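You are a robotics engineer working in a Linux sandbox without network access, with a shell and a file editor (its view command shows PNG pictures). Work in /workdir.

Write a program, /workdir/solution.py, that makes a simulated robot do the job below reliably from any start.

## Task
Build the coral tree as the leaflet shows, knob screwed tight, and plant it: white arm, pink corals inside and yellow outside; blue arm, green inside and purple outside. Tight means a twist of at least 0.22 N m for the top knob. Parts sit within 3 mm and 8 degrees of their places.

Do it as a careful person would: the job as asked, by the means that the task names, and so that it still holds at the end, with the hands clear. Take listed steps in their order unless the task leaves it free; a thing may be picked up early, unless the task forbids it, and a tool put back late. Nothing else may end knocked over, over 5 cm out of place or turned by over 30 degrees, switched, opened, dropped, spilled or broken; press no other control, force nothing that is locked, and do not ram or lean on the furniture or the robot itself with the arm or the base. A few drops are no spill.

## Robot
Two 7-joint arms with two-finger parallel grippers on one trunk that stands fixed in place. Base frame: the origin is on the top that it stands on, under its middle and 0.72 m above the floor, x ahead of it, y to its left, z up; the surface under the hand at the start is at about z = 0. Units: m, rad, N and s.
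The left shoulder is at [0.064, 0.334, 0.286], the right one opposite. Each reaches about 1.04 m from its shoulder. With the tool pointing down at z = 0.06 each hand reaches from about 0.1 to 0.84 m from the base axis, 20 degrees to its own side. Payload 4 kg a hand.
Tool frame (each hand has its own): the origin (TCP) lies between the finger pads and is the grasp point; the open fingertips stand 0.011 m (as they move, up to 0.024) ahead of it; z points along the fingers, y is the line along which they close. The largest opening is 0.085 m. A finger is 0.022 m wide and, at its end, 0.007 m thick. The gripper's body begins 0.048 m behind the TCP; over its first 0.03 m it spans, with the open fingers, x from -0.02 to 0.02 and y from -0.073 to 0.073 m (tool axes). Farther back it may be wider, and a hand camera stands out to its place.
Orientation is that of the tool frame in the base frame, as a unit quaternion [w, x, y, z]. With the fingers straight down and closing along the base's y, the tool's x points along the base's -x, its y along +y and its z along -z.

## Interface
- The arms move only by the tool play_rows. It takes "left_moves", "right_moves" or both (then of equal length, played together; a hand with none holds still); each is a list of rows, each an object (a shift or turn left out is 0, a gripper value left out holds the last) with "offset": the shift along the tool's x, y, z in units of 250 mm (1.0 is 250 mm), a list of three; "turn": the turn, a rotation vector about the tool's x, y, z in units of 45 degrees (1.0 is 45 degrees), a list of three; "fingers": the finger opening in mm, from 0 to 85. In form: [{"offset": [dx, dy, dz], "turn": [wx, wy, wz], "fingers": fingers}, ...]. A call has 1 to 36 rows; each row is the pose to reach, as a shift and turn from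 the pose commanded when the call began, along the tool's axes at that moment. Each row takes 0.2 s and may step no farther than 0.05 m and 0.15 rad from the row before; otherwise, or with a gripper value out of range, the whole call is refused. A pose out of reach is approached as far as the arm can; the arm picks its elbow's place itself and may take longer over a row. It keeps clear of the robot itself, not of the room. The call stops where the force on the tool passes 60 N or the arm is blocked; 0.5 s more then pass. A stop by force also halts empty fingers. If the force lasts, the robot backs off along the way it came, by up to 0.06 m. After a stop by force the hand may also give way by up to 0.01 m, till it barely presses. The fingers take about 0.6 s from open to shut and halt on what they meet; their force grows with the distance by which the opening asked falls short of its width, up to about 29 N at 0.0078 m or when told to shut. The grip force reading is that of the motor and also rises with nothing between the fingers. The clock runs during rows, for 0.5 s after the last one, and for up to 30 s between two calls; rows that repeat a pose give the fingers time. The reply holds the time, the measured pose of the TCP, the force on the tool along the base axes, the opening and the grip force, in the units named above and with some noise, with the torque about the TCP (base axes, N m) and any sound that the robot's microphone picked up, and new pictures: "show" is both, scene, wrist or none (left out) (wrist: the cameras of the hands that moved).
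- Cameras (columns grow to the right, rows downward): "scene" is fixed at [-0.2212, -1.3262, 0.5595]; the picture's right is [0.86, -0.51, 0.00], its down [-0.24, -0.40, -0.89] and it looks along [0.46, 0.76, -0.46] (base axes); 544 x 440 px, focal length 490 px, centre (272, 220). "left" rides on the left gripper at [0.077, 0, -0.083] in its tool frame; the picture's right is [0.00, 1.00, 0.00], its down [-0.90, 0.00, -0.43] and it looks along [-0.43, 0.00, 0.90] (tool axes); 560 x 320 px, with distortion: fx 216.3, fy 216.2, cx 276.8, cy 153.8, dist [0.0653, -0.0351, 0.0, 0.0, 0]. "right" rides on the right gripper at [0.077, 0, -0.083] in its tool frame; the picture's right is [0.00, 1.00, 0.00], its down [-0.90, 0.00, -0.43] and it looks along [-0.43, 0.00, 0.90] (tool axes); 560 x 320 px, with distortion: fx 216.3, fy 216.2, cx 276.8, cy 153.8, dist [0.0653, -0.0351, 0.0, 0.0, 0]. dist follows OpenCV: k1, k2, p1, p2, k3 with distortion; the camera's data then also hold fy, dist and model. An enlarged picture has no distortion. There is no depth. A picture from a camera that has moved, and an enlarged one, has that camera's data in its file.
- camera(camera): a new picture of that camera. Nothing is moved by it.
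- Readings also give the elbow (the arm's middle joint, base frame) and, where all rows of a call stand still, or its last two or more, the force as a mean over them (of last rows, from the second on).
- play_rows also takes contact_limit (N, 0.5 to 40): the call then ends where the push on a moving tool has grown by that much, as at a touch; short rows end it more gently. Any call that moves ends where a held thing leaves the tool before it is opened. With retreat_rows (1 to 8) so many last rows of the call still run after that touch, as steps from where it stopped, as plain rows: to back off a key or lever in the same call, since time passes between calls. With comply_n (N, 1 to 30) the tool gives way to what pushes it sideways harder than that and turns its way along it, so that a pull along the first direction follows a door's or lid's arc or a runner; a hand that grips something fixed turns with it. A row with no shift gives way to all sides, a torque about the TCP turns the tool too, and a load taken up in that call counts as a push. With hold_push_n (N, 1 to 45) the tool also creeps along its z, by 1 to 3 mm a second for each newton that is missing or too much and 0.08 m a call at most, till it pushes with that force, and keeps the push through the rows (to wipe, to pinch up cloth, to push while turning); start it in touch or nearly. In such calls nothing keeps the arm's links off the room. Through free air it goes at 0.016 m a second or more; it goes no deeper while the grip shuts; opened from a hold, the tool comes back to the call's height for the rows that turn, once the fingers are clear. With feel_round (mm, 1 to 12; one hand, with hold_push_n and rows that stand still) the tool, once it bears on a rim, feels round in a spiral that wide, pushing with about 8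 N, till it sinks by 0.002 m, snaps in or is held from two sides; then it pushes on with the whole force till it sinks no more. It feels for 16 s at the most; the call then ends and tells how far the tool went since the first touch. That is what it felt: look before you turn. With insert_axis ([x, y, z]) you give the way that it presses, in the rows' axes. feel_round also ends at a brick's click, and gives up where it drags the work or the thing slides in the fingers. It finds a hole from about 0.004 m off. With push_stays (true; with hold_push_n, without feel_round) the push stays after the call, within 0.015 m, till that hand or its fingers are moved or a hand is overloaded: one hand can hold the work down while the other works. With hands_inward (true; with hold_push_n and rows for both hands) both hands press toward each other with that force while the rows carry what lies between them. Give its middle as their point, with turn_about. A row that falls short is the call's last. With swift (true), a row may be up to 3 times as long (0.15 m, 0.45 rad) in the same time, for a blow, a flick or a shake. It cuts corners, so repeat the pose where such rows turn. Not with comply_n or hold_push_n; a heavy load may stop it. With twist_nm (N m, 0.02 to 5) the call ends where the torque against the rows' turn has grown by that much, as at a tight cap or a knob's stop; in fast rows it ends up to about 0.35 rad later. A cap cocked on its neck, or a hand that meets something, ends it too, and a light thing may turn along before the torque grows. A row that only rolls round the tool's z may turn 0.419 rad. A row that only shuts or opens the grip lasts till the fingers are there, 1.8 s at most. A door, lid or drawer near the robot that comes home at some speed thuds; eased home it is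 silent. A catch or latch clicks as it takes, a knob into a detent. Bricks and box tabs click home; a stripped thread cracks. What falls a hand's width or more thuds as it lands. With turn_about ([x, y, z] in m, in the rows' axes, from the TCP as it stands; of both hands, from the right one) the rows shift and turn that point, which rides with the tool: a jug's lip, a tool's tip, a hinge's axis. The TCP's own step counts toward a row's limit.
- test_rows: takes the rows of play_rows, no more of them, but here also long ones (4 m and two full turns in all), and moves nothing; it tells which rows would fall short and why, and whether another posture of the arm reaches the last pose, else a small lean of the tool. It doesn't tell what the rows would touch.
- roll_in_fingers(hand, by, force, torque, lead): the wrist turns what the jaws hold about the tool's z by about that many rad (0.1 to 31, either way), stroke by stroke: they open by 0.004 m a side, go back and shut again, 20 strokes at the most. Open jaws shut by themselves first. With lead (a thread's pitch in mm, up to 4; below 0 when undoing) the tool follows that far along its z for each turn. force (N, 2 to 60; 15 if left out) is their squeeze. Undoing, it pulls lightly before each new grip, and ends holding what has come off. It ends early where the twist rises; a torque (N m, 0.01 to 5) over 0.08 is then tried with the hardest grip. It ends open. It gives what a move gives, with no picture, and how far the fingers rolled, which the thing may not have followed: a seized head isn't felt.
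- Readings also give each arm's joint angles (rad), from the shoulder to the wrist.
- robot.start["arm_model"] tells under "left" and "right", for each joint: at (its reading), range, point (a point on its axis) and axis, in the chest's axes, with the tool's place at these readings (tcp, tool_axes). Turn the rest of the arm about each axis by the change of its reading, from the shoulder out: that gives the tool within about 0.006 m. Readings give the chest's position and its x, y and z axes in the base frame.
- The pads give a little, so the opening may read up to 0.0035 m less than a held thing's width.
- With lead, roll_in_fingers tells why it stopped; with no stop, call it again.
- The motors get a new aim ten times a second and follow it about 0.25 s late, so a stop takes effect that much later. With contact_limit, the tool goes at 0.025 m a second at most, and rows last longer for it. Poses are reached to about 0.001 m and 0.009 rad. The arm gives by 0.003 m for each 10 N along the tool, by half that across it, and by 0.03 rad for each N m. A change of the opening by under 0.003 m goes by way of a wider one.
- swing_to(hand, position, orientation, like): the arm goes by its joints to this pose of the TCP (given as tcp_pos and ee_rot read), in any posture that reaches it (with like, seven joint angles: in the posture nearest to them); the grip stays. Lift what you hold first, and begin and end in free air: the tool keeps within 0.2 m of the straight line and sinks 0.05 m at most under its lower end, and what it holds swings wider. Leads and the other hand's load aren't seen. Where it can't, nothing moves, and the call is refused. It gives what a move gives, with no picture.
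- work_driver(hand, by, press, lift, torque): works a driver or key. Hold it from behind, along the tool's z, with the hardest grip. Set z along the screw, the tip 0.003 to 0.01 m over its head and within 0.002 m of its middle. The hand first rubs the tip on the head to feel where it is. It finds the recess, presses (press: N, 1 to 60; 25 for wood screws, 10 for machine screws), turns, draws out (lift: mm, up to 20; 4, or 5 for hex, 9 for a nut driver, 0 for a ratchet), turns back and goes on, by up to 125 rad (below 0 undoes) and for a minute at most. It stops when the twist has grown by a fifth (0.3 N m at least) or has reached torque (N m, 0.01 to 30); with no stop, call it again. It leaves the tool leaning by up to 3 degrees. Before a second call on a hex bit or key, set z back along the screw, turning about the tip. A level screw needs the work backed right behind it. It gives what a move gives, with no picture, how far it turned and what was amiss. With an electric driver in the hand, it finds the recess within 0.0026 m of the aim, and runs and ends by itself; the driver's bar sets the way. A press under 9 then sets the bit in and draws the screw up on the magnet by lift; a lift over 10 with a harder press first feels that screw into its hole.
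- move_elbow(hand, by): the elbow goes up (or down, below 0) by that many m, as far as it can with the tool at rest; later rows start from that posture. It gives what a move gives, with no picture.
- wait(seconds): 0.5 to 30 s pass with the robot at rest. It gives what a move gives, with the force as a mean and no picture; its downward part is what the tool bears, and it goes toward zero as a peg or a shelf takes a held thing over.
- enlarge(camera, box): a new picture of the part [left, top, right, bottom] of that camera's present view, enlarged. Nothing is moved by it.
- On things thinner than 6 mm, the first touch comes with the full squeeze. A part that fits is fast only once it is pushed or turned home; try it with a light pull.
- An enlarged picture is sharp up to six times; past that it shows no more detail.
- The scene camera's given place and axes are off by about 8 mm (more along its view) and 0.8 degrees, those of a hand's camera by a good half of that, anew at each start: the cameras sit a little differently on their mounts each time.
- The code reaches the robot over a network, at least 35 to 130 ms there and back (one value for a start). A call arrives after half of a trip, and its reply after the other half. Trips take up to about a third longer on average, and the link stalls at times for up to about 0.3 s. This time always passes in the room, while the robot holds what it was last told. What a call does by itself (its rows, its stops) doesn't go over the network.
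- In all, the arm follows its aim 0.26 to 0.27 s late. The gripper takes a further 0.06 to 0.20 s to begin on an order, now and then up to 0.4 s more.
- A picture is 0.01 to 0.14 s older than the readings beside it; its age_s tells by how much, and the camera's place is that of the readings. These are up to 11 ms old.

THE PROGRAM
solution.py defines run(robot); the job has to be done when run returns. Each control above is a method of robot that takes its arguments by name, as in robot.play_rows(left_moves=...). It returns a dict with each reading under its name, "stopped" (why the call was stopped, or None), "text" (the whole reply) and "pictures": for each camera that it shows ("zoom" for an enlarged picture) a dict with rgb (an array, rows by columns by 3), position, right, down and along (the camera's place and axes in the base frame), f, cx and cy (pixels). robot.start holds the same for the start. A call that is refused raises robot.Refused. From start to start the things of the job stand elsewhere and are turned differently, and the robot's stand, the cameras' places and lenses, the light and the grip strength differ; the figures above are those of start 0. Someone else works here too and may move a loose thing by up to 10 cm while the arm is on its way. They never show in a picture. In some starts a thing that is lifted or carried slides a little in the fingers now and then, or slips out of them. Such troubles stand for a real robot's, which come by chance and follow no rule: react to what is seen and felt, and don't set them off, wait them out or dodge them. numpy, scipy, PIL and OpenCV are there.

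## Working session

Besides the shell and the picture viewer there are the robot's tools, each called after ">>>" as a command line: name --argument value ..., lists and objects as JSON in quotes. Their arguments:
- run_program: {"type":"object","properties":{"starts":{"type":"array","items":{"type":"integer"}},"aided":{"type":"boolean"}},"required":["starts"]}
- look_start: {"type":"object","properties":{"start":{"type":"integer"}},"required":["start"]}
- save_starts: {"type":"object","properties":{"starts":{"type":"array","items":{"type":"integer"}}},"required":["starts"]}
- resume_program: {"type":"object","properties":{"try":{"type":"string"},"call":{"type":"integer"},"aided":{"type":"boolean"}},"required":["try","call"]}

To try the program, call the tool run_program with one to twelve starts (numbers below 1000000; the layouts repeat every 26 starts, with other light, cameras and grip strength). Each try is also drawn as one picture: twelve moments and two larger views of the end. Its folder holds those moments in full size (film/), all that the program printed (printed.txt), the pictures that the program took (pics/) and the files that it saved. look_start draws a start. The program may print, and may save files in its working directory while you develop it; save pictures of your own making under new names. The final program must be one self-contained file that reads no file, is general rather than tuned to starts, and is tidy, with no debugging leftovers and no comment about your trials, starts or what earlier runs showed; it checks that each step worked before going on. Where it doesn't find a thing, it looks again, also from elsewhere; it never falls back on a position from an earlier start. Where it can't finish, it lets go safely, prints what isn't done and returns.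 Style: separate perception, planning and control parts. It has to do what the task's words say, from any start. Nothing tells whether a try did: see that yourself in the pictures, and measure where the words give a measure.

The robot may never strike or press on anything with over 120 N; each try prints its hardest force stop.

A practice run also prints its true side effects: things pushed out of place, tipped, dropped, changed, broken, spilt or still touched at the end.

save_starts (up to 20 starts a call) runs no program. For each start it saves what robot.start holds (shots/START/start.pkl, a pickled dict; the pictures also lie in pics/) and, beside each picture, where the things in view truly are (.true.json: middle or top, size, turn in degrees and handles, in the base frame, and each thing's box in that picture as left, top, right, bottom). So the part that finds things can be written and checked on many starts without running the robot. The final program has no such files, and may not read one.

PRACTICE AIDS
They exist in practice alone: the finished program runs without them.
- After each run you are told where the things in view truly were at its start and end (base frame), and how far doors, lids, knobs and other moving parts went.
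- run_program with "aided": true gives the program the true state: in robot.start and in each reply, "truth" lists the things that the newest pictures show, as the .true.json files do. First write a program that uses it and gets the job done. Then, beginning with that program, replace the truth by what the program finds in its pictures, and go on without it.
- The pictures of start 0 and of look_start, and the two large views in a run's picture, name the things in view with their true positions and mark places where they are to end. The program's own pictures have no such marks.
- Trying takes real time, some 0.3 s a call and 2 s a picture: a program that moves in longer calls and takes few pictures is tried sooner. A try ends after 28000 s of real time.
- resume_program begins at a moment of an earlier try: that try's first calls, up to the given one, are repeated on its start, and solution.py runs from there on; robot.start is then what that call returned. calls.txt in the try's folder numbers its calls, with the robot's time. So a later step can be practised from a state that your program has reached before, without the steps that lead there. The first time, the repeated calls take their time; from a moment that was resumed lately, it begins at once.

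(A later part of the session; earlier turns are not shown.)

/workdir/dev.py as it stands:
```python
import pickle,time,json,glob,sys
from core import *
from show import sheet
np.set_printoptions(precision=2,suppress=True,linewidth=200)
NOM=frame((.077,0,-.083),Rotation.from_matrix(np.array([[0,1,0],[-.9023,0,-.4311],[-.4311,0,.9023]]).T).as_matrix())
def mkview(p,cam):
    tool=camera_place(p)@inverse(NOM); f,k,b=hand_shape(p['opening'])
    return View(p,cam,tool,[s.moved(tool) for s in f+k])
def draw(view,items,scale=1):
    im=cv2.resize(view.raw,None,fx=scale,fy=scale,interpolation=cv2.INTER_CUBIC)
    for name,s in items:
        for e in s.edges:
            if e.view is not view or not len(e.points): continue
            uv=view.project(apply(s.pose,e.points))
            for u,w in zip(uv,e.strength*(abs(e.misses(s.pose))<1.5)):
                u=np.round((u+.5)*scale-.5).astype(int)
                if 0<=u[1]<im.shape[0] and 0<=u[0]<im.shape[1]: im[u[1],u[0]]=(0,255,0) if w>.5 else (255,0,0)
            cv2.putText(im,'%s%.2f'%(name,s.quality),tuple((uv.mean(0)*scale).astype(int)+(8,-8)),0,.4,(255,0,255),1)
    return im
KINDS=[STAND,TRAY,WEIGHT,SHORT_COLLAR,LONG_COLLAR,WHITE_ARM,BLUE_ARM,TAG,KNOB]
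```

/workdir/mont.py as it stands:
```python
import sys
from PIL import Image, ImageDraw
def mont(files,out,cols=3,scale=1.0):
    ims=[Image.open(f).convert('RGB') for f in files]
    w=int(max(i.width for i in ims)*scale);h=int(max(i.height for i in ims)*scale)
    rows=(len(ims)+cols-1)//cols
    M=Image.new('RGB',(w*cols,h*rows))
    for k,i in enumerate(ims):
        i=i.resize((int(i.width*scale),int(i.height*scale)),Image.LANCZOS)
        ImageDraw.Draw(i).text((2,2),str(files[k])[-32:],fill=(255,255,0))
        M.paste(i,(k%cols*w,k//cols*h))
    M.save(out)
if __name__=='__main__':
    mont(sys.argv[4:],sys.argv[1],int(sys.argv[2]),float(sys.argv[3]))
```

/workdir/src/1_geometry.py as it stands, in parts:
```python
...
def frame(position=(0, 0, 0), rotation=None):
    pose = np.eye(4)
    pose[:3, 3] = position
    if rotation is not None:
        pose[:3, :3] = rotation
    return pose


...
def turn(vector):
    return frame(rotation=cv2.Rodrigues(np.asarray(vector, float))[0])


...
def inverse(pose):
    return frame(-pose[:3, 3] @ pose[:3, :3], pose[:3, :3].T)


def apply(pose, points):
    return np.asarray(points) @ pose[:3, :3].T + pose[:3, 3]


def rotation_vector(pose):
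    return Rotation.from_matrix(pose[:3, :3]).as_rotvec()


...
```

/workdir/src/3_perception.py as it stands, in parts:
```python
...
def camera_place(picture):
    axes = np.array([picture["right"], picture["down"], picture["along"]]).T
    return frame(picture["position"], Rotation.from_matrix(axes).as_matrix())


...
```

```bash
cd /workdir && cat xlib.py && cat t1.py show.py rect.py && ls runs runs/005_start0 | head -60
```

```text
import numpy as np, pickle, time
from scipy.spatial.transform import Rotation as Ro
np.set_printoptions(precision=4,suppress=True,linewidth=200)
def down(yaw=0.,tilt=0.):
    return Ro.from_euler('z',yaw,degrees=True).as_matrix()@np.diag([-1.,1,-1])@Ro.from_euler('y',tilt,degrees=True).as_matrix()
CAM=np.array([.077,0,-.083]); AL=np.array([-.431,0,.9023])
class X:
    def __init__(s,robot):
        s.r=robot; s.last=robot.start; s.log=[]
    def pose(s,h):
        return np.array(s.last[h+'_tcp_pos']),Ro.from_quat(s.last[h+'_ee_rot'],scalar_first=True).as_matrix()
    def go(s,h,p=None,R=None,fingers=None,step=.04,hold=0,**kw):
        p0,R0=s.pose(h)
        p=p0 if p is None else np.array(p); R=R0 if R is None else R
        d=R0.T@(p-p0); w=Ro.from_matrix(R0.T@R).as_rotvec()
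        n=int(max(np.linalg.norm(d)/step,np.linalg.norm(w)/.13))+1
        n=min(n,36-hold)
        rows=[{'offset':list(d*min(k,n)/n/.25),'turn':list(w*min(k,n)/n/(np.pi/4))} for k in range(1,n+1+hold)]
        if fingers is not None:
            for r in rows: r['fingers']=fingers
        s.last=s.r.play_rows(**{h+'_moves':rows},**kw)
        p1,R1=s.pose(h)
        print(h,'t',s.last['t'],'at',p1,'err',(p1-p)*1e3,Ro.from_matrix(R1@R.T).as_rotvec(),'F',s.last[h+'_force'],s.last[h+'_torque'],'op',s.last[h+'_opening'],s.last[h+'_grasp_force'],'q',s.last[h+'_joint angles'],s.last['stopped'])
        return s.last
    def pic(s,h,tag=''):
        r=s.r.camera(camera=h); p=r['pictures'][h]; p['hand']=h; p['tag']=tag
        if h!='scene': p['pose']=s.pose(h); p['opening']=s.last[h+'_opening']
        p['truth']=r.get('truth'); s.log.append(p); return p
    def zoom(s,h,box,tag=''):
        r=s.r.enlarge(camera=h,box=[int(b) for b in box]); p=r['pictures']['zoom']; p['hand']=h; p['tag']=tag;p['box']=box
        if h!='scene': p['pose']=s.pose(h); p['opening']=s.last[h+'_opening']
        p['truth']=r.get('truth'); s.log.append(p); return p
    def zoom_at(s,h,P,rad,tag=''):
        if h=='scene':
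            c=s.scene; Rc=np.array([c['right'],c['down'],c['along']]); v=Rc@(np.array(P)-c['position']); f,cx,cy,W,H=c['f'],c['cx'],c['cy'],544,440
        else:
            p,R=s.pose(h); Rc=np.array([[0,1,0],[-.9023,0,-.431],AL]); v=Rc@(R.T@(np.array(P)-p)-CAM); f,cx,cy,W,H=216.3,276.8,153.8,560,320
        u=f*v[:2]/v[2]+[cx,cy]; r=f*rad/v[2]
        return s.zoom(h,[max(0,u[0]-r),max(0,u[1]-r),min(W,u[0]+r),min(H,u[1]+r)],tag)
    def look(s,h,P,dist,yaw,tilt):
        R=down(yaw,tilt); c=np.array(P)-R@AL*dist
        s.go(h,c-R@CAM,R)
    def save(s,n='log.pkl'):
        pickle.dump(s.log,open(n,'wb'))
from dev import *
ims=[]
for s,idx in ((7,[6,7]),(8,[2,9]),(13,[7,9]),(22,[6,5])):
    L=pickle.load(open(f'runs/007_start{s}/log.pkl','rb'))
    for i in idx:
        p=L[i]
        if 'dist' in p:
            K=np.array([[p['f'],0,p['cx']],[0,p['f'],p['cy']],[0,0,1]]); p['rgb']=cv2.undistort(p['rgb'],K,p['dist'])
        cam=Camera(); v=mkview(p,cam); c=v.table_colour(); cam.gains=c.mean()/c; v.refresh()
        items=[];t=time.time()
        for k in KINDS: items+=[(k.name[:2],x) for x in detect(v,k) if x.quality>.3]
        print(s,i,round(time.time()-t,1),[(n,round(x.quality,2)) for n,x in items])
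        ims.append(draw(v,items,1.6))
sheet(ims,cols=2)
import sys,pickle,numpy as np,cv2
def sheet(ims,out='tmp/a.png',cols=3,scale=1.,labels=None,gamma=1.):
    ims=[cv2.resize(i,None,fx=scale,fy=scale,interpolation=cv2.INTER_CUBIC if scale>=1 else cv2.INTER_AREA) for i in ims]
    if gamma!=1: ims=[(255*(i/255.)**gamma).astype(np.uint8) for i in ims]
    h=max(i.shape[0] for i in ims);w=max(i.shape[1] for i in ims)
    M=np.zeros((h*((len(ims)+cols-1)//cols),w*cols,3),np.uint8)
    for k,i in enumerate(ims):
        if i.ndim==2: i=np.dstack([i]*3)
        i=np.ascontiguousarray(i)
        if labels: cv2.putText(i,str(labels[k]),(3,14),0,.5,(255,255,0),1)
        M[k//cols*h:k//cols*h+i.shape[0],k%cols*w:k%cols*w+i.shape[1]]=i
    cv2.imwrite(out,M[...,::-1])
if __name__=='__main__':
    L=pickle.load(open(sys.argv[1],'rb')); idx=eval(sys.argv[2])
    sheet([L[i]['rgb'] for i in idx],sys.argv[3],int(sys.argv[4]),float(sys.argv[5]),[f"{i} {L[i]['tag']}" for i in idx],float(sys.argv[6]) if len(sys.argv)>6 else 1)
import pickle,numpy as np,cv2
from scipy.spatial.transform import Rotation as Ro
from show import sheet
M0=np.array([0.0005,0.0009,0.0088,0.0061,-0.0027,0.006,0])
def proj(p,P,m=M0):
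    Rc=np.array([p['right'],p['down'],p['along']]); v=(np.atleast_2d(P)-p['position'])@Rc.T
    v=Ro.from_rotvec(m[3:6]).inv().apply(v-m[:3]); return p['f']*(1+m[6])*v[:,:2]/v[:,2:]+[p['cx'],p['cy']]
def ray(p,uv,m=M0):
    Rc=np.array([p['right'],p['down'],p['along']]); d=Ro.from_rotvec(m[3:6]).apply([(uv[0]-p['cx'])/p['f'],(uv[1]-p['cy'])/p['f'],1])@Rc
    return p['position']+m[:3]@Rc,d
def onplane(p,uv,ax,val,m=M0):
    o,d=ray(p,uv,m); return o+d*(val-o[ax])/d[ax]
def tri(obs):
    A=0;b=0
    for p,uv in obs:
        o,d=ray(p,uv); d=d/np.linalg.norm(d); Q=np.eye(3)-np.outer(d,d); A=A+Q;b=b+Q@o
    return np.linalg.solve(A,b)
runs:
003_start0
004_start0
005_start0
006_start0
007_start13
007_start22
007_start7
007_start8
008_start0
009_start0

runs/005_start0:
calls.txt
film
film.png
log.pkl
pics
printed.txt
solution.py
```

```bash
cd /workdir && python t1.py; ls shots/0 shots/0/pics; cat shots/0/pics/000_scene.true.json | head -c 2500
```

```text
7 6 1.7 [('st', 1.0), ('st', 0.5), ('st', 0.46), ('tr', 0.52), ('tr', 0.43), ('tr', 0.31), ('ba', 0.45), ('ba', 0.4), ('ba', np.float64(0.38)), ('ba', 0.3), ('sh', 0.65), ('sh', np.float64(0.45)), ('lo', 0.82), ('lo', 0.69), ('lo', 0.53), ('lo', 0.41), ('lo', 0.39), ('wh', 0.96), ('bl', 0.95), ('bl', 0.58), ('bl', 0.42), ('bl', np.float64(0.4)), ('bl', 0.39), ('nu', 0.98), ('to', 0.95), ('to', 0.94), ('to', 0.72)]
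7 7 1.4 [('st', 0.92), ('st', 0.47), ('st', 0.43), ('tr', np.float64(0.45)), ('tr', 0.44), ('tr', np.float64(0.4)), ('tr', np.float64(0.32)), ('ba', 0.44), ('ba', 0.41), ('ba', np.float64(0.4)), ('ba', 0.37), ('sh', 0.82), ('sh', np.float64(0.42)), ('sh', np.float64(0.32)), ('lo', 0.99), ('lo', 0.89), ('lo', 0.45), ('lo', 0.34), ('wh', 0.98), ('bl', 0.98), ('bl', np.float64(0.7)), ('bl', np.float64(0.61)), ('bl', np.float64(0.45)), ('bl', 0.4), ('nu', 0.98), ('to', 0.93), ('to', 0.56)]
8 2 1.7 [('st', 0.93), ('st', 0.46), ('st', 0.41), ('tr', 0.72), ('tr', 0.35), ('ba', 0.86), ('ba', 0.38), ('ba', np.float64(0.35)), ('ba', 0.34), ('ba', 0.33), ('sh', 0.77), ('sh', np.float64(0.62)), ('sh', np.float64(0.47)), ('sh', np.float64(0.45)), ('lo', 0.58), ('lo', np.float64(0.4)), ('lo', 0.36), ('wh', 0.93), ('bl', 0.93), ('bl', 0.93), ('bl', 0.57), ('bl', np.float64(0.45)), ('nu', 0.96), ('to', 0.76)]
8 9 1.4 [('st', np.float64(0.69)), ('st', 0.34), ('tr', np.float64(0.49)), ('ba', 0.4), ('ba', 0.35), ('ba', 0.33), ('sh', 0.46), ('sh', 0.35), ('sh', 0.32), ('sh', 0.31), ('lo', np.float64(0.46)), ('lo', 0.38), ('lo', 0.32), ('wh', 0.83), ('wh', np.float64(0.59)), ('wh', np.float64(0.43)), ('bl', 0.85), ('bl', 0.58), ('bl', 0.57), ('bl', np.float64(0.44)), ('bl', 0.36), ('nu', 0.94)]
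13 7 1.5 [('st', 0.68), ('st', 0.39), ('st', 0.38), ('st', 0.37), ('tr', 0.56), ('tr', np.float64(0.41)), ('ba', np.float64(0.43)), ('ba', 0.36), ('ba', 0.31), ('sh', 0.78), ('sh', np.float64(0.36)), ('lo', 0.89), ('lo', 0.4), ('lo', 0.37), ('wh', 0.87), ('bl', 0.88), ('bl', 0.71), ('bl', np.float64(0.53)), ('bl', np.float64(0.45)), ('bl', np.float64(0.42)), ('nu', 0.96), ('to', 0.77), ('to', 0.39)]
13 9 1.3 [('st', 0.68), ('st', 0.38), ('st', 0.37), ('tr', 0.62), ('tr', 0.47), ('tr', np.float64(0.32)), ('ba', 0.5), ('ba', 0.43), ('ba', 0.41), ('ba', 0.4), ('sh', 0.39), ('sh', 0.36), ('sh', 0.32), ('lo', 0.34), ('lo', 0.32), ('nu', 0.94), ('to', 0.97)]
22 6 1.6 [('st', 0.98), ('st', 0.48), ('st', 0.48), ('tr', 0.71), ('tr', 0.38), ('tr', 0.36), ('tr', 0.33), ('ba', 0.57), ('ba', 0.46), ('ba', 0.42), ('ba', 0.41), ('ba', 0.33), ('sh', 0.3), ('lo', 0.74), ('lo', 0.54), ('lo', 0.51), ('lo', 0.34), ('lo', 0.34), ('wh', 0.95), ('bl', 0.94), ('bl', 0.94), ('bl', 0.63), ('bl', np.float64(0.43)), ('bl', 0.3), ('nu', 0.95), ('to', 0.94), ('to', 0.93)]
22 5 1.5 [('st', 0.98), ('st', np.float64(0.68)), ('st', 0.44), ('tr', 0.57), ('tr', 0.39), ('ba', 0.36), ('ba', 0.3), ('sh', 0.32), ('lo', 0.87), ('lo', 0.38), ('lo', 0.31), ('wh', 0.95), ('bl', 0.96), ('bl', 0.92), ('bl', 0.46), ('bl', np.float64(0.44)), ('bl', 0.39), ('nu', 0.96)]
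shots/0:
pics
start.pkl

shots/0/pics:
000_left.json
000_left.png
000_left.true.json
000_right.json
000_right.png
000_right.true.json
000_scene.json
000_scene.png
000_scene.true.json
{"time_s": 0.0, "things": [{"name": "ballast weight", "centre": [0.162, -0.366, 0.008], "size": [0.048, 0.06, 0.016], "yaw": -104.0, "tilt": 0, "foot_top_z": [0.0, 0.016], "box": [184, 219, 213, 238]}, {"name": "ballast weight", "centre": [0.395, -0.311, 0.008], "size": [0.048, 0.06, 0.016], "yaw": -84.0, "tilt": 0, "foot_top_z": [0.0, 0.016], "box": [257, 190, 273, 206]}, {"name": "long collar", "centre": [0.105, -0.747, 0.025], "size": [0.03, 0.03, 0.05], "yaw": -65.0, "tilt": 0, "foot_top_z": [0.0, 0.05], "box": [246, 301, 271, 340]}, {"name": "white arm", "centre": [0.248, -0.917, 0.006], "size": [0.31, 0.036, 0.012], "yaw": -6.0, "tilt": 0, "foot_top_z": [0.0, 0.012], "box": [299, 321, 475, 404]}, {"name": "long collar", "centre": [0.161, -0.674, 0.025], "size": [0.03, 0.03, 0.05], "yaw": -97.0, "tilt": 0, "foot_top_z": [0.0, 0.05], "box": [254, 271, 275, 305]}, {"name": "blue arm", "centre": [0.273, -0.825, 0.006], "size": [0.26, 0.036, 0.012], "yaw": 1.0, "tilt": 0, "foot_top_z": [0.0, 0.012], "box": [297, 289, 426, 358]}, {"name": "short collar", "centre": [0.298, -0.75, 0.013], "size": [0.03, 0.03, 0.025], "yaw": -85.0, "tilt": 0, "foot_top_z": [0.0, 0.025], "box": [338, 280, 361, 303]}, {"name": "number tag", "centre": [0.337, -0.678, 0.004], "size": [0.048, 0.048, 0.008], "yaw": -88.0, "tilt": 0, "foot_top_z": [0.0, 0.008], "box": [329, 263, 353, 279]}, {"name": "pink coral", "centre": [0.186, -0.188, 0.033], "size": [0.028, 0.028, 0.054], "yaw": -103.0, "tilt": 0, "foot_top_z": [0.006, 0.06], "box": [171, 180, 184, 195]}, {"name": "pink coral", "centre": [0.304, -0.158, 0.033], "size":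 [0.028, 0.028, 0.054], "yaw": -53.0, "tilt": 0, "foot_top_z": [0.006, 0.06], "box": [208, 167, 220, 182]}, {"name": "yellow coral", "centre": [0.356, -0.171, 0.041], "size": [0.028, 0.029, 0.069], "yaw": -103.0, "tilt": 0, "foot_top_z": [0.006, 0.075], "box": [228, 160, 238, 179]}, {"name": "yellow coral", "centre": [0.238, -0.2, 0.041], "size": [0.028, 0.029, 0.069], "yaw": -53.0, "tilt": 0, "foot_top_z": [0.006, 0.075], "box": [193, 172, 204, 192]}, {"name": "green coral", "centre": [0.199, -0.133, 0.029], "size": [0.028, 0.028, 0.046], "yaw": -103.0, "tilt": 0, "foot_top_z": [0.006, 0.052], "box": [170, 175, 180, 186]}, {"name": "green coral", "centre": [0.291, -0.213, 0.029], "size": [0.028, 0.028, 0.046], "yaw": -53.0, "tilt": 0, "foot_top_z": [0.006, 0.052], "box": [213, 177, 224, 189]}, {"name": "purple coral", "centre": [0.251, -0.146, 0.037], "size": [0.
```

View /workdir/start0/pics/000_scene.png

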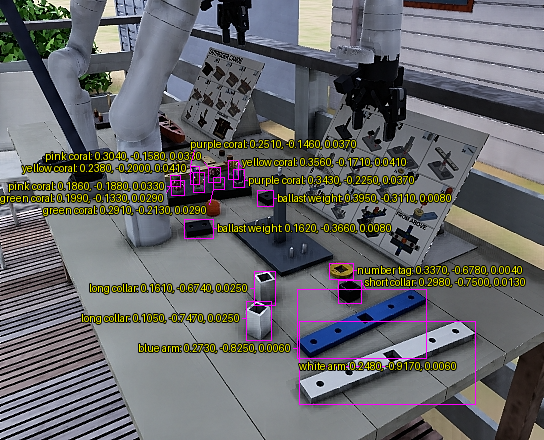

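View /workdir/tmp/a.png

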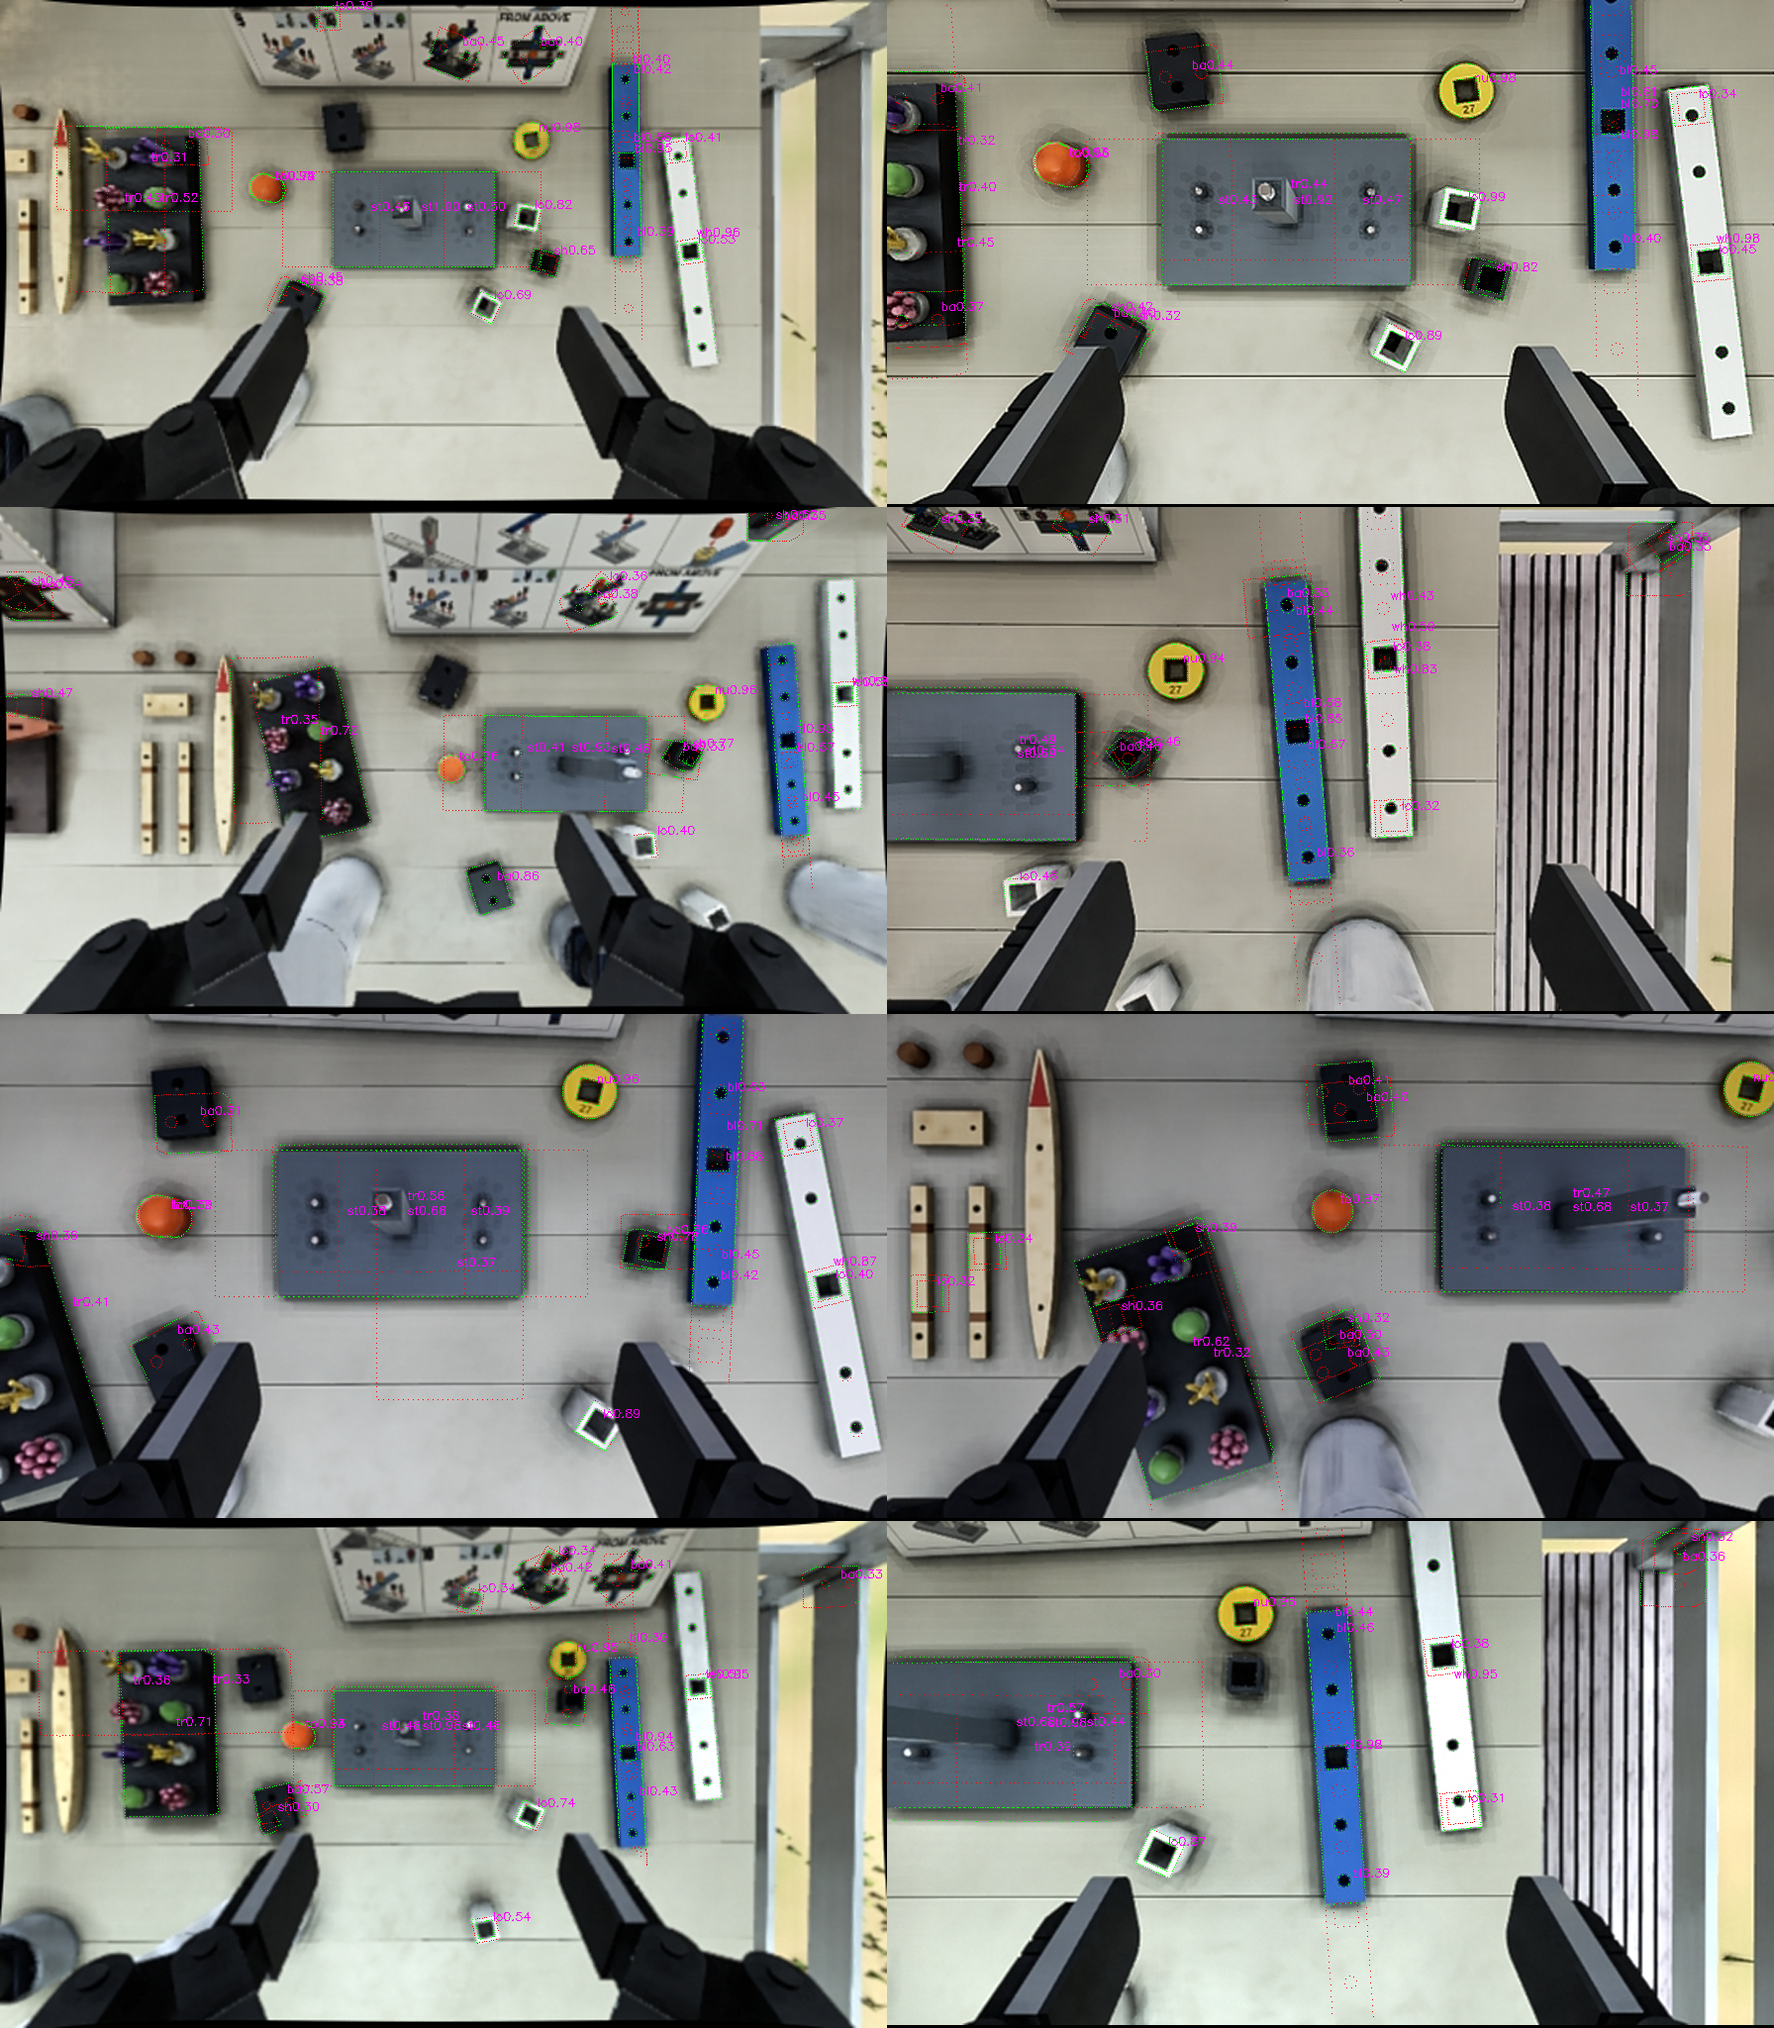

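```bash
cd /workdir && cat > t2.py <<'E'
from dev import *
np.set_printoptions(precision=4)
for s in range(26):
    S=pickle.load(open(f'shots/{s}/start.pkl','rb'))
    print(s,S['left_tcp_pos'],S['right_tcp_pos'],S['left_joint angles'][6],S['right_joint angles'][6])
print(S.keys()); m=S['arm_model']; print(m.keys(), m['right'].keys()); print(m['right'])
print({k:(v if k!='rgb' else v.shape) for k,v in S['pictures']['right'].items()})
E
python t2.py; tail -30 runs/009_start0/calls.txt
```

```text
0 [0.4598, -0.0019, 0.3594] [0.4599, -0.6004, 0.2563] 2.496 -2.402
1 [0.454, -0.0732, 0.3592] [0.0687, -0.6798, 0.3268] 2.384 -1.552
2 [0.376, -0.0145, 0.2491] [0.0693, -0.6798, 0.3472] 2.332 -1.527
3 [0.4432, 0.1217, 0.2911] [0.4937, -0.3447, 0.2945] 2.45 -2.632
4 [0.5355, 0.0933, 0.2527] [0.4726, -0.2683, 0.3161] 2.468 2.426
5 [0.3762, -0.0012, 0.2749] [0.0625, -0.6776, 0.3278] 2.29 -1.546
6 [0.4477, 0.1048, 0.2767] [0.4759, -0.2627, 0.3116] 2.456 2.414
7 [0.4598, -0.0026, 0.3593] [0.2079, -0.7818, 0.2725] 2.44 -1.77
8 [0.4604, 0.5272, 0.3467] [0.3763, -0.0027, 0.3175] -2.512 2.346
9 [0.5359, -0.0885, 0.2496] [0.4504, -0.6026, 0.2947] 2.334 -2.349
10 [0.45, 0.0947, 0.2897] [0.3699, -0.2736, 0.3442] 2.438 2.307
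11 [0.5377, 0.0784, 0.358] [0.4658, -0.2805, 0.3076] 2.538 2.403
12 [0.541, -0.0503, 0.3042] [0.208, -0.7817, 0.2604] 2.395 -1.71
13 [0.3761, -0.0127, 0.2605] [0.4362, -0.6128, 0.2607] 2.271 -2.396
14 [0.5416, 0.0436, 0.2861] [0.3685, -0.2756, 0.3367] 2.461 2.314
15 [0.4595, -0.0167, 0.3594] [0.1687, -0.6626, 0.3143] 2.466 -1.826
16 [0.4593, -0.0233, 0.3594] [0.1703, -0.6624, 0.3281] 2.452 -1.845
17 [0.5421, -0.0363, 0.2821] [0.3968, -0.4383, 0.3418] 2.426 -2.365
18 [0.3728, -0.0522, 0.2746] [0.4471, -0.497, 0.249] 2.255 -2.447
19 [0.5433, 0.0071, 0.3516] [0.3763, -0.2645, 0.3539] 2.515 2.309
20 [0.447, 0.1072, 0.3028] [0.3584, -0.2881, 0.3497] 2.421 2.3
21 [0.4427, 0.1239, 0.3415] [0.4758, -0.2632, 0.3297] 2.536 2.463
22 [0.5418, -0.0423, 0.3349] [0.2058, -0.7807, 0.2881] 2.416 -1.791
23 [0.5428, -0.0254, 0.2954] [0.4779, -0.55, 0.3077] 2.44 -2.402
24 [0.4515, -0.0866, 0.2884] [0.4119, -0.6296, 0.2856] 2.396 -2.361
25 [0.4587, -0.034, 0.3593] [0.4543, -0.4745, 0.3467] 2.225 -2.501
dict_keys(['stopped', 'text', 't', 'left_tcp_pos', 'left_ee_rot', 'left_force', 'left_torque', 'left_opening', 'left_grasp_force', 'left_joint angles', 'left_elbow', 'right_tcp_pos', 'right_ee_rot', 'right_force', 'right_torque', 'right_opening', 'right_grasp_force', 'right_joint angles', 'right_elbow', 'chest position', 'chest axes', 'pictures', 'arm_model'])
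dict_keys(['left', 'right']) dict_keys(['at', 'range', 'point', 'axis', 'slides', 'tcp', 'tool_axes'])
{'at': [0.31852, 0.33632, 0.96499, 1.45176, -0.27559, 1.49575, -2.50123], 'range': [[-3.05433, 3.05433], [-2.19911, 2.19911], [-3.05433, 3.05433], [0.03491, 2.53073], [-3.05433, 3.05433], [-2.04204, 2.04204], [-3.05433, 3.05433]], 'point': [[0.06, -0.33, -0.1283], [0.0617, -0.3351, 0.0], [0.1296, -0.3194, 0.1986], [0.1991, -0.2927, 0.3955], [0.3694, -0.4119, 0.3782], [0.4542, -0.4748, 0.3703], [0.4544, -0.4747, 0.2029]], 'axis': [[0.0, 0.0, 1.0], [-0.3131, 0.9497, 0.0], [-0.3135, -0.1033, -0.944], [0.5586, 0.7838, -0.2713], [-0.7997, 0.5958, 0.0745], [0.5974, 0.8019, 0.0], [-0.0005, 0.0003, 1.0]], 'slides': [False, False, False, False, False, False, False], 'tcp': [0.4544, -0.4748, 0.0608], 'tool_axes': [[-1.0, -0.0002, -0.0005], [-0.0002, 1.0, -0.0003], [0.0005, -0.0003, -1.0]]}
{'position': array([ 0.3773, -0.4746,  0.4295]), 'right': array([0.0001, 1.    , 0.0001]), 'down': array([ 0.9025, -0.0001,  0.4307]), 'along': array([ 0.4307,  0.    , -0.9025]), 'f': 216.3, 'cx': 276.8, 'cy': 153.8, 'fy': 216.2, 'dist': array([ 0.0653, -0.0351,  0.    ,  0.    ,  0.    ]), 'model': 'radial', 'age_s': 0.122, 'rgb': (320, 560, 3)}
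33 42.1 s play_rows
34 42.9 s play_rows
35 43.0 s enlarge
36 44.2 s play_rows
37 46.3 s play_rows
38 47.6 s play_rows
39 48.6 s play_rows
40 50.0 s play_rows
41 51.0 s play_rows
42 52.1 s play_rows
43 52.2 s enlarge
44 54.0 s play_rows
45 54.0 s enlarge
46 55.8 s play_rows
47 58.2 s swing_to
48 59.0 s play_rows
49 60.1 s play_rows
50 60.2 s enlarge
51 62.1 s play_rows
52 62.1 s enlarge
53 63.5 s play_rows
54 63.6 s enlarge
55 96.1 s roll_in_fingers
56 96.2 s enlarge
57 160.8 s roll_in_fingers
58 160.9 s enlarge
59 222.4 s roll_in_fingers
60 222.4 s enlarge
61 281.6 s roll_in_fingers
62 281.7 s enlarge
```

```bash
cd /workdir && cat > t2.py <<'E'
from dev import *
np.set_printoptions(precision=4)
for s in (0,8,25):
  S=pickle.load(open(f'shots/{s}/start.pkl','rb'))
  for h in ('left','right'):
    m=S['arm_model'][h]; T=frame(S['chest position'],np.array(S['chest axes']).T)
    P=[];A=[]
    for at,p,a in zip(m['at'],m['point'],m['axis']):
        P.append(apply(T,p));A.append(T[:3,:3]@a)
        T=T@frame(p)@turn(np.array(a)*-at)@frame(-np.array(p))
    if s==0: print(np.c_[P,A])
    print(h,S['chest position'],(T@frame(m['tcp'],np.array(m['tool_axes']).T))[:3].ravel())
E
python t2.py; cat runs/009_start0/printed.txt | tail -40 | cut -c1-260
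```

```text
[[ 0.0599  0.3299  0.1575  0.      0.     -1.    ]
 [ 0.0599  0.3353  0.2858  0.0001  1.      0.    ]
 [ 0.0599  0.3417  0.4962  0.0001  0.      1.    ]
 [ 0.0599  0.3353  0.7066  0.0001  1.     -0.    ]
 [ 0.0599  0.329   0.915   0.0001 -0.0001  1.    ]
 [ 0.0599  0.3288  1.021   0.0002  1.      0.    ]
 [ 0.0599  0.3286  1.1885  0.0001 -0.      1.    ]]
left [-0.0001, -0.0001, 0.2858] [-1.     -0.0002  0.0001  0.0599  0.0002 -1.     -0.      0.3285  0.0001 -0.      1.      1.3305]
[[ 0.0599 -0.3301  0.1575  0.      0.      1.    ]
 [ 0.0599 -0.3354  0.2858 -0.      1.      0.    ]
 [ 0.0599 -0.3418  0.4962  0.     -0.     -1.    ]
 [ 0.0599 -0.3355  0.7066 -0.      1.     -0.0001]
 [ 0.0599 -0.3291  0.915  -0.     -0.     -1.    ]
 [ 0.0599 -0.329   1.021  -0.0001  1.     -0.0001]
 [ 0.0599 -0.3287  1.1885  0.0001 -0.0001 -1.    ]]
right [-0.0001, -0.0001, 0.2858] [-1.      0.     -0.0001  0.0598 -0.     -1.      0.0001 -0.3287 -0.0001  0.0001  1.      1.3305]
left [0.0, -0.0001, 0.2858] [-1.      0.      0.0001  0.0601 -0.     -1.      0.      0.3285  0.0001  0.      1.      1.3304]
right [0.0, -0.0001, 0.2858] [-1.     -0.0002 -0.      0.0598  0.0002 -1.     -0.     -0.3289 -0.     -0.      1.      1.3304]
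left [0.0, 0.0001, 0.2859] [-1.     -0.0001 -0.      0.06    0.0001 -1.      0.      0.3286 -0.      0.      1.      1.3305]
right [0.0, 0.0001, 0.2859] [-1.     -0.0001 -0.      0.06    0.0001 -1.     -0.     -0.3285 -0.     -0.      1.      1.3306]
[0. 0. 0.] 1 3 [ 0.  -0.1  0.5] [-1.  4.  2.]
[   0.    0. -100.] 3 0 [-0.4 -0.4 -2.3] [-0.  6.  2.]
[0. 0. 0.] 1 3 [-0.3 -0.5 -1.8] [-1.  4.  2.]
[  0.   0. -10.] 1 0 [-0.5 -0.5 -1.7] [-1.  4.  2.]
[  0.   0. -10.] 1 5 [-0.8 -0.3 -0.6] [-1.  4.  2.]
[  0.   0. -10.] 8 0 [-0.1 -0.6 -0.2] [-1.  4.  2.]
[  0.   0. -10.] 8 0 [-1.1  0.6 -0.5] [-1.  4.  2.]
[ 0.  0. -5.] 2 0 [-0.6  0.5  0.3] [-1.  4.  2.]
[ 0.  0. -5.] 2 0 [0.3 0.6 0.2] [-1.  4.  2.]
[0.5 0.  0. ] 1 0 [-0.1  0.5  0.3] [-1.  4.  2.]
[0.5 0.  0. ] 1 0 [-0.6  0.5  0.4] [-1.  4.  2.]
[0.5 0.  0. ] 1 0 [-0.2  0.2  0.3] [-1.  4.  2.]
[0.5 0.  0. ] 1 0 [-0.8  0.3  0.3] [-1.  4.  2.]
[0.5 0.  0. ] 1 0 [-0.3 -0.2 -0.7] [-1.  4.  2.]
[ 0.  -0.5  0. ] 1 0 [-0.3  0.3 -0.7] [-1.  4.  2.]
[ 0.  -0.5  0. ] 1 0 [-0.8 -0.2 -0.7] [-1.  4.  2.]
[ 0.  -0.5  0. ] 1 0 [-0.7  0.3 -0.6] [-1.  4.  2.]
[ 0.  -0.5  0. ] 1 0 [-0.5 -0.7  0.2] [-1.  4.  2.]
[ 0.  0. -1.] 1 0 [-0.5 -0.5  0.2] [-1.  4.  2.]
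[ 0.  0. -1.] 1 0 [-0.3 -0.6  0.1] [-1.  4.  2.]
[ 0.  0. -1.] 1 0 [-0.1  0.2 -0.1] [-1.  4.  2.]
[ 0.  0. -1.] 1 0 [ 0.8 -0.3  0.1] [-1.  4.  2.]
[ 0.  0. -1.] 1 0 [ 0.2  0.3 -0.2] [-1.  2.  2.]
0.0363
0.0362
['t: 62.1', "right joints allow a turn about the tool's z of: [2.967, -3.142]", "stopped in row 7 (right hand): the force on the tool changed by as much as was asked; the commanded pose now lies on the row's line, as far along as the tool got"] [ 0.2883 -0.520
['t: 63.5', "right joints allow a turn about the tool's z of: [2.967, -3.142]"] [ 0.2885 -0.5202  0.2112] [-0.5, 0.6, 5.0]
['t: 96.1', 'fingers rolled: 6.004', 'strokes: 4'] [ 0.2892 -0.5208  0.2107] [-0.5, -0.9, 0.5] [0.01, 0.02, -0.03] 0.0533 None 0.29 37.17392015457153
['t: 160.8', 'fingers rolled: 15.533', 'strokes: 6'] [ 0.29   -0.5201  0.2069] [0.0, 0.1, 0.2] [-0.01, 0.0, 0.03] 0.0539 None -2.599 62.45187830924988
['t: 222.4', 'fingers rolled: 12.741', 'strokes: 5'] [ 0.2911 -0.5192  0.2039] [-0.7, 0.1, -0.6] [0.01, -0.03, 0.0] 0.0537 None -2.747 54.96271777153015
['t: 281.6', 'fingers rolled: 9.425', 'strokes: 5'] [ 0.2912 -0.5193  0.2036] [0.0, -0.7, -0.2] [0.01, 0.0, 0.0] 0.0537 None -2.751 46.77318477630615
```

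```bash
cd /workdir && python mont.py tmp/a.png 3 1.0 shots/8/pics/000_scene.png shots/3/pics/000_scene.png shots/1/pics/000_scene.png shots/19/pics/000_scene.png shots/12/pics/000_scene.png shots/24/pics/000_scene.png
```

```text
(no output)
```

View /workdir/tmp/a.png

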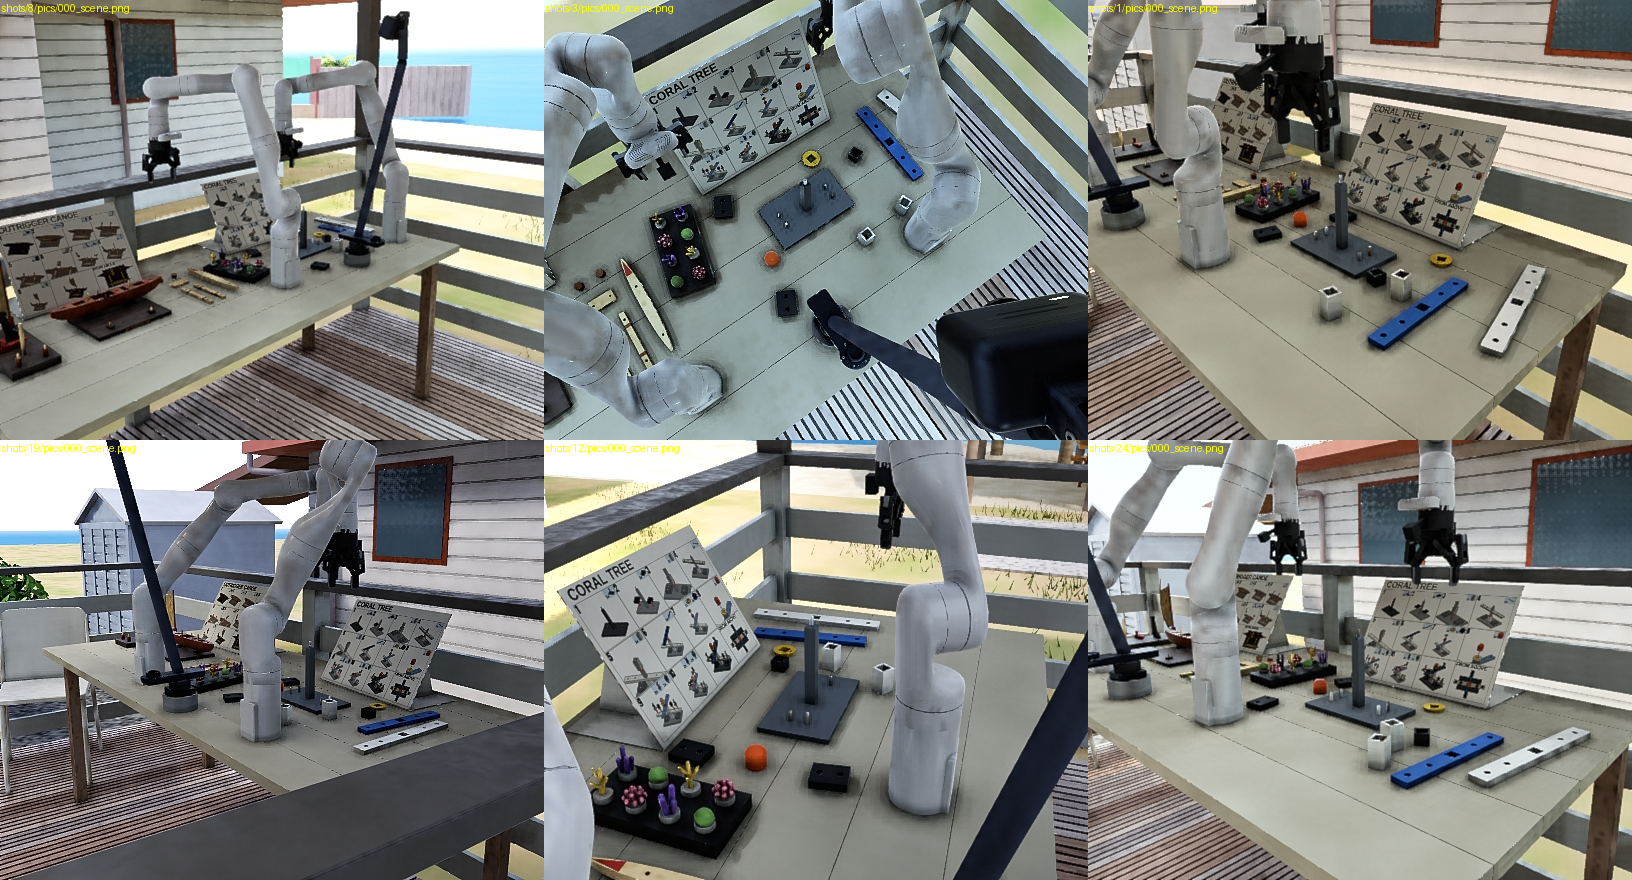

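```bash
cd /workdir && cat > t2.py <<'E'
from dev import *
np.set_printoptions(precision=2)
A=[]
for s in range(26):
  S=pickle.load(open(f'shots/{s}/start.pkl','rb'))
  for h in ('left','right'):
    T=frame(S[h+'_tcp_pos'],Rotation.from_quat(S[h+'_ee_rot'],scalar_first=True).as_matrix())
    M=inverse(T)@camera_place(S['pictures'][h]); D=M@inverse(NOM)
    A.append(np.r_[M[:3,3],D[:3,3],rotation_vector(D)]*1e3)
A=np.array(A);print(A.mean(0),A.std(0),sep='\n');print(A[:6])
for f in ['005_start0','007_start7','007_start8','009_start0']:
  L=pickle.load(open(f'runs/{f}/log.pkl','rb')); last=None
  print(f)
  for p in L:
    if p['hand']=='scene':continue
    T=frame(*p['pose']); D=inverse(T)@camera_place(p)@inverse(NOM)
    same=last is not None and np.allclose(T,last); last=T
    if not same or f=='007_start7': print(' ' if same else '*',p['hand'][0],p['pose'][0],np.r_[T[:3,:3]@D[:3,3],T[:3,:3]@rotation_vector(D)]*1e3,p['tag'])
E
python t2.py
```

```text
[ 76.86   0.01 -82.63  -0.08  -0.     0.42  -0.1    0.66   0.24]
[0.52 0.51 0.46 0.52 0.54 0.46 0.84 1.18 1.08]
[[ 76.1    0.64 -82.    -1.04   0.87   0.86  -1.8   -1.75  -1.11]
 [ 77.4   -0.2  -83.2    0.31  -0.08  -0.28  -0.71  -1.08  -0.8 ]
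 [ 76.2    0.7  -82.2   -0.62   0.69   0.96   0.59   2.14  -0.5 ]
 [ 77.5   -0.4  -83.2    0.68  -0.43  -0.04   0.5    2.14  -0.1 ]
 [ 77.1    1.2  -81.8    0.02   1.3    1.12  -0.6   -0.99  -0.61]
 [ 76.8   -0.4  -83.    -0.25  -0.25  -0.04  -0.86  -0.58  -1.03]]
005_start0
* r [ 0.33 -0.53  0.21] [-0.31 -0.02 -0.27  0.35 -2.14  1.16] base
* r [ 0.23 -0.53  0.23] [-0.12 -0.11  0.25  1.31  0.14  0.47] base
* r [ 0.28 -0.55  0.22] [-0.53 -0.31  0.22  0.27 -0.85 -0.35] base
* r [ 0.32 -0.57  0.23] [-0.44 -0.18  0.24 -0.27 -2.15  0.41] base
* r [ 0.32 -0.53  0.22] [-0.34 -0.26 -0.14  1.63 -1.82  1.57] base
* r [ 0.3  -0.55  0.22] [-0.09  0.03  0.26 -0.61 -2.86  1.8 ] base
* r [ 0.27 -0.53  0.22] [ 0.19 -0.26  0.44  0.39 -0.49  1.39] base
* r [ 0.28 -0.51  0.22] [-0.02 -0.15 -0.09  0.59 -1.1   1.3 ] base
* r [ 0.34 -0.68  0.1 ] [-0.19  0.07  0.01  0.88  0.27  0.76] tag
* r [ 0.3  -0.75  0.11] [-0.34 -0.56 -0.02 -0.01  0.77  0.32] short
* r [ 0.17 -0.67  0.13] [-0.08 -0.08  0.17  0.98 -0.46  0.83] long
* r [ 0.28 -0.83  0.11] [-0.15  0.02  0.12 -0.08 -0.94  0.74] blue
* r [ 0.26 -0.92  0.11] [-0.32  0.01  0.09  1.53 -2.56  0.64] white
* r [ 0.26 -0.86  0.11] [-0.76 -0.02 -0.23  0.31 -2.23  0.45] bars
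* r [ 0.1  -0.85  0.22] [-0.52  0.12 -0.05  0.11 -1.74  0.15] grip
* r [ 0.1  -0.85  0.22] [-0.41 -0.29  0.06  0.16 -0.65  0.61] grip
* r [ 0.1  -0.85  0.22] [-0.55 -0.25  0.09  0.41 -0.92  1.81] grip
* r [ 0.1  -0.85  0.22] [-0.19  0.01  0.28  2.62 -1.31  1.58] grip
* r [ 0.1  -0.85  0.22] [-0.19 -0.15  0.34  0.57 -1.74 -0.36] grip
* r [ 0.1  -0.85  0.22] [ 0.14 -0.17  0.29  2.46 -1.41  1.96] grip
* r [ 0.4  -0.32  0.1 ] [-0.29 -0.63 -0.08  0.47 -1.54 -0.94] weight
* r [ 0.39 -0.31  0.1 ] [-0.33 -0.54 -0.03  1.55 -2.22  0.47] weight
* r [ 0.25 -0.32  0.11] [-0.01 -0.13  0.36  1.6  -0.71 -0.36] knob
* r [ 0.25 -0.32  0.11] [-0.37 -0.47 -0.17 -0.1  -3.1  -0.63] knob
* r [ 0.32 -0.19  0.12] [-0.16 -0.38 -0.11 -0.13 -3.82  1.33] corals
* r [ 0.3  -0.19  0.12] [-0.32 -0.19  0.03  0.43 -2.5   1.44] corals
* r [ 0.23 -0.17  0.12] [-0.26 -0.1  -0.16 -0.17 -0.75  0.74] corals
* r [ 0.21 -0.16  0.12] [-0.28 -0.24 -0.08 -0.81 -1.95  1.92] corals
007_start7
* l [0.23 0.45 0.37] [ 0.81 -0.6  -0.87 -0.29 -0.91  1.71] survey
  l [0.23 0.45 0.37] [ 0.81 -0.6  -0.87 -0.29 -0.91  1.76] survey
* l [0.22 0.2  0.37] [ 0.69 -0.52 -1.13 -1.99 -0.66  0.56] survey
  l [0.22 0.2  0.37] [ 0.72 -0.56 -1.14 -2.49 -0.86  0.16] survey
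* r [ 0.23 -0.8   0.37] [-0.46  0.53  0.29 -0.41 -2.11  0.11] survey
  r [ 0.23 -0.8   0.37] [-0.56  0.55  0.29 -0.31 -2.11 -0.09] survey
* r [ 0.22 -0.55  0.37] [-0.19  0.07 -0.1   0.51 -1.81  2.4 ] survey
  r [ 0.22 -0.55  0.37] [-0.2   0.22 -0.1   1.01 -1.71  2.59] survey
* r [ 0.23 -0.3   0.37] [-0.6   0.37  0.    0.41 -1.71  2.2 ] survey
  r [ 0.23 -0.3   0.37] [-0.6   0.31  0.1   0.91 -1.71  2.5 ] survey
* r [ 0.22 -0.17  0.37] [-0.29 -0.18  0.2   0.49  0.14  0.45] survey
  r [ 0.22 -0.17  0.37] [-0.28 -0.31  0.29  1.2   0.04  0.74] survey
007_start8
* l [0.22 0.45 0.37] [-0.92 -0.34 -0.68 -0.18  0.29 -1.6 ] survey
* l [0.23 0.2  0.37] [-0.8  -0.14 -0.27 -1.01 -1.49 -1.87] survey
* r [ 0.23 -0.8   0.37] [ 0.38  0.07  0.21  0.91  0.44 -1.3 ] survey
* r [ 0.23 -0.55  0.37] [ 0.17 -0.03  0.21  1.86 -1.42 -0.96] survey
* r [ 0.22 -0.3   0.37] [ 0.08  0.02  0.27  2.1  -0.56  0.48] survey
* r [ 0.22 -0.18  0.37] [-0.11  0.24  0.07  1.99 -2.61 -1.02] survey
009_start0
* r [ 0.24 -0.3   0.02] [-0.4  -0.38 -0.06  0.75 -3.28  1.47] knob
* r [ 0.31 -0.3   0.03] [-0.47  0.12 -0.22  1.85 -3.52  0.92] knob
* r [ 0.31 -0.3   0.03] [-0.59  0.14 -0.06  2.19 -3.29  0.62] knob
```

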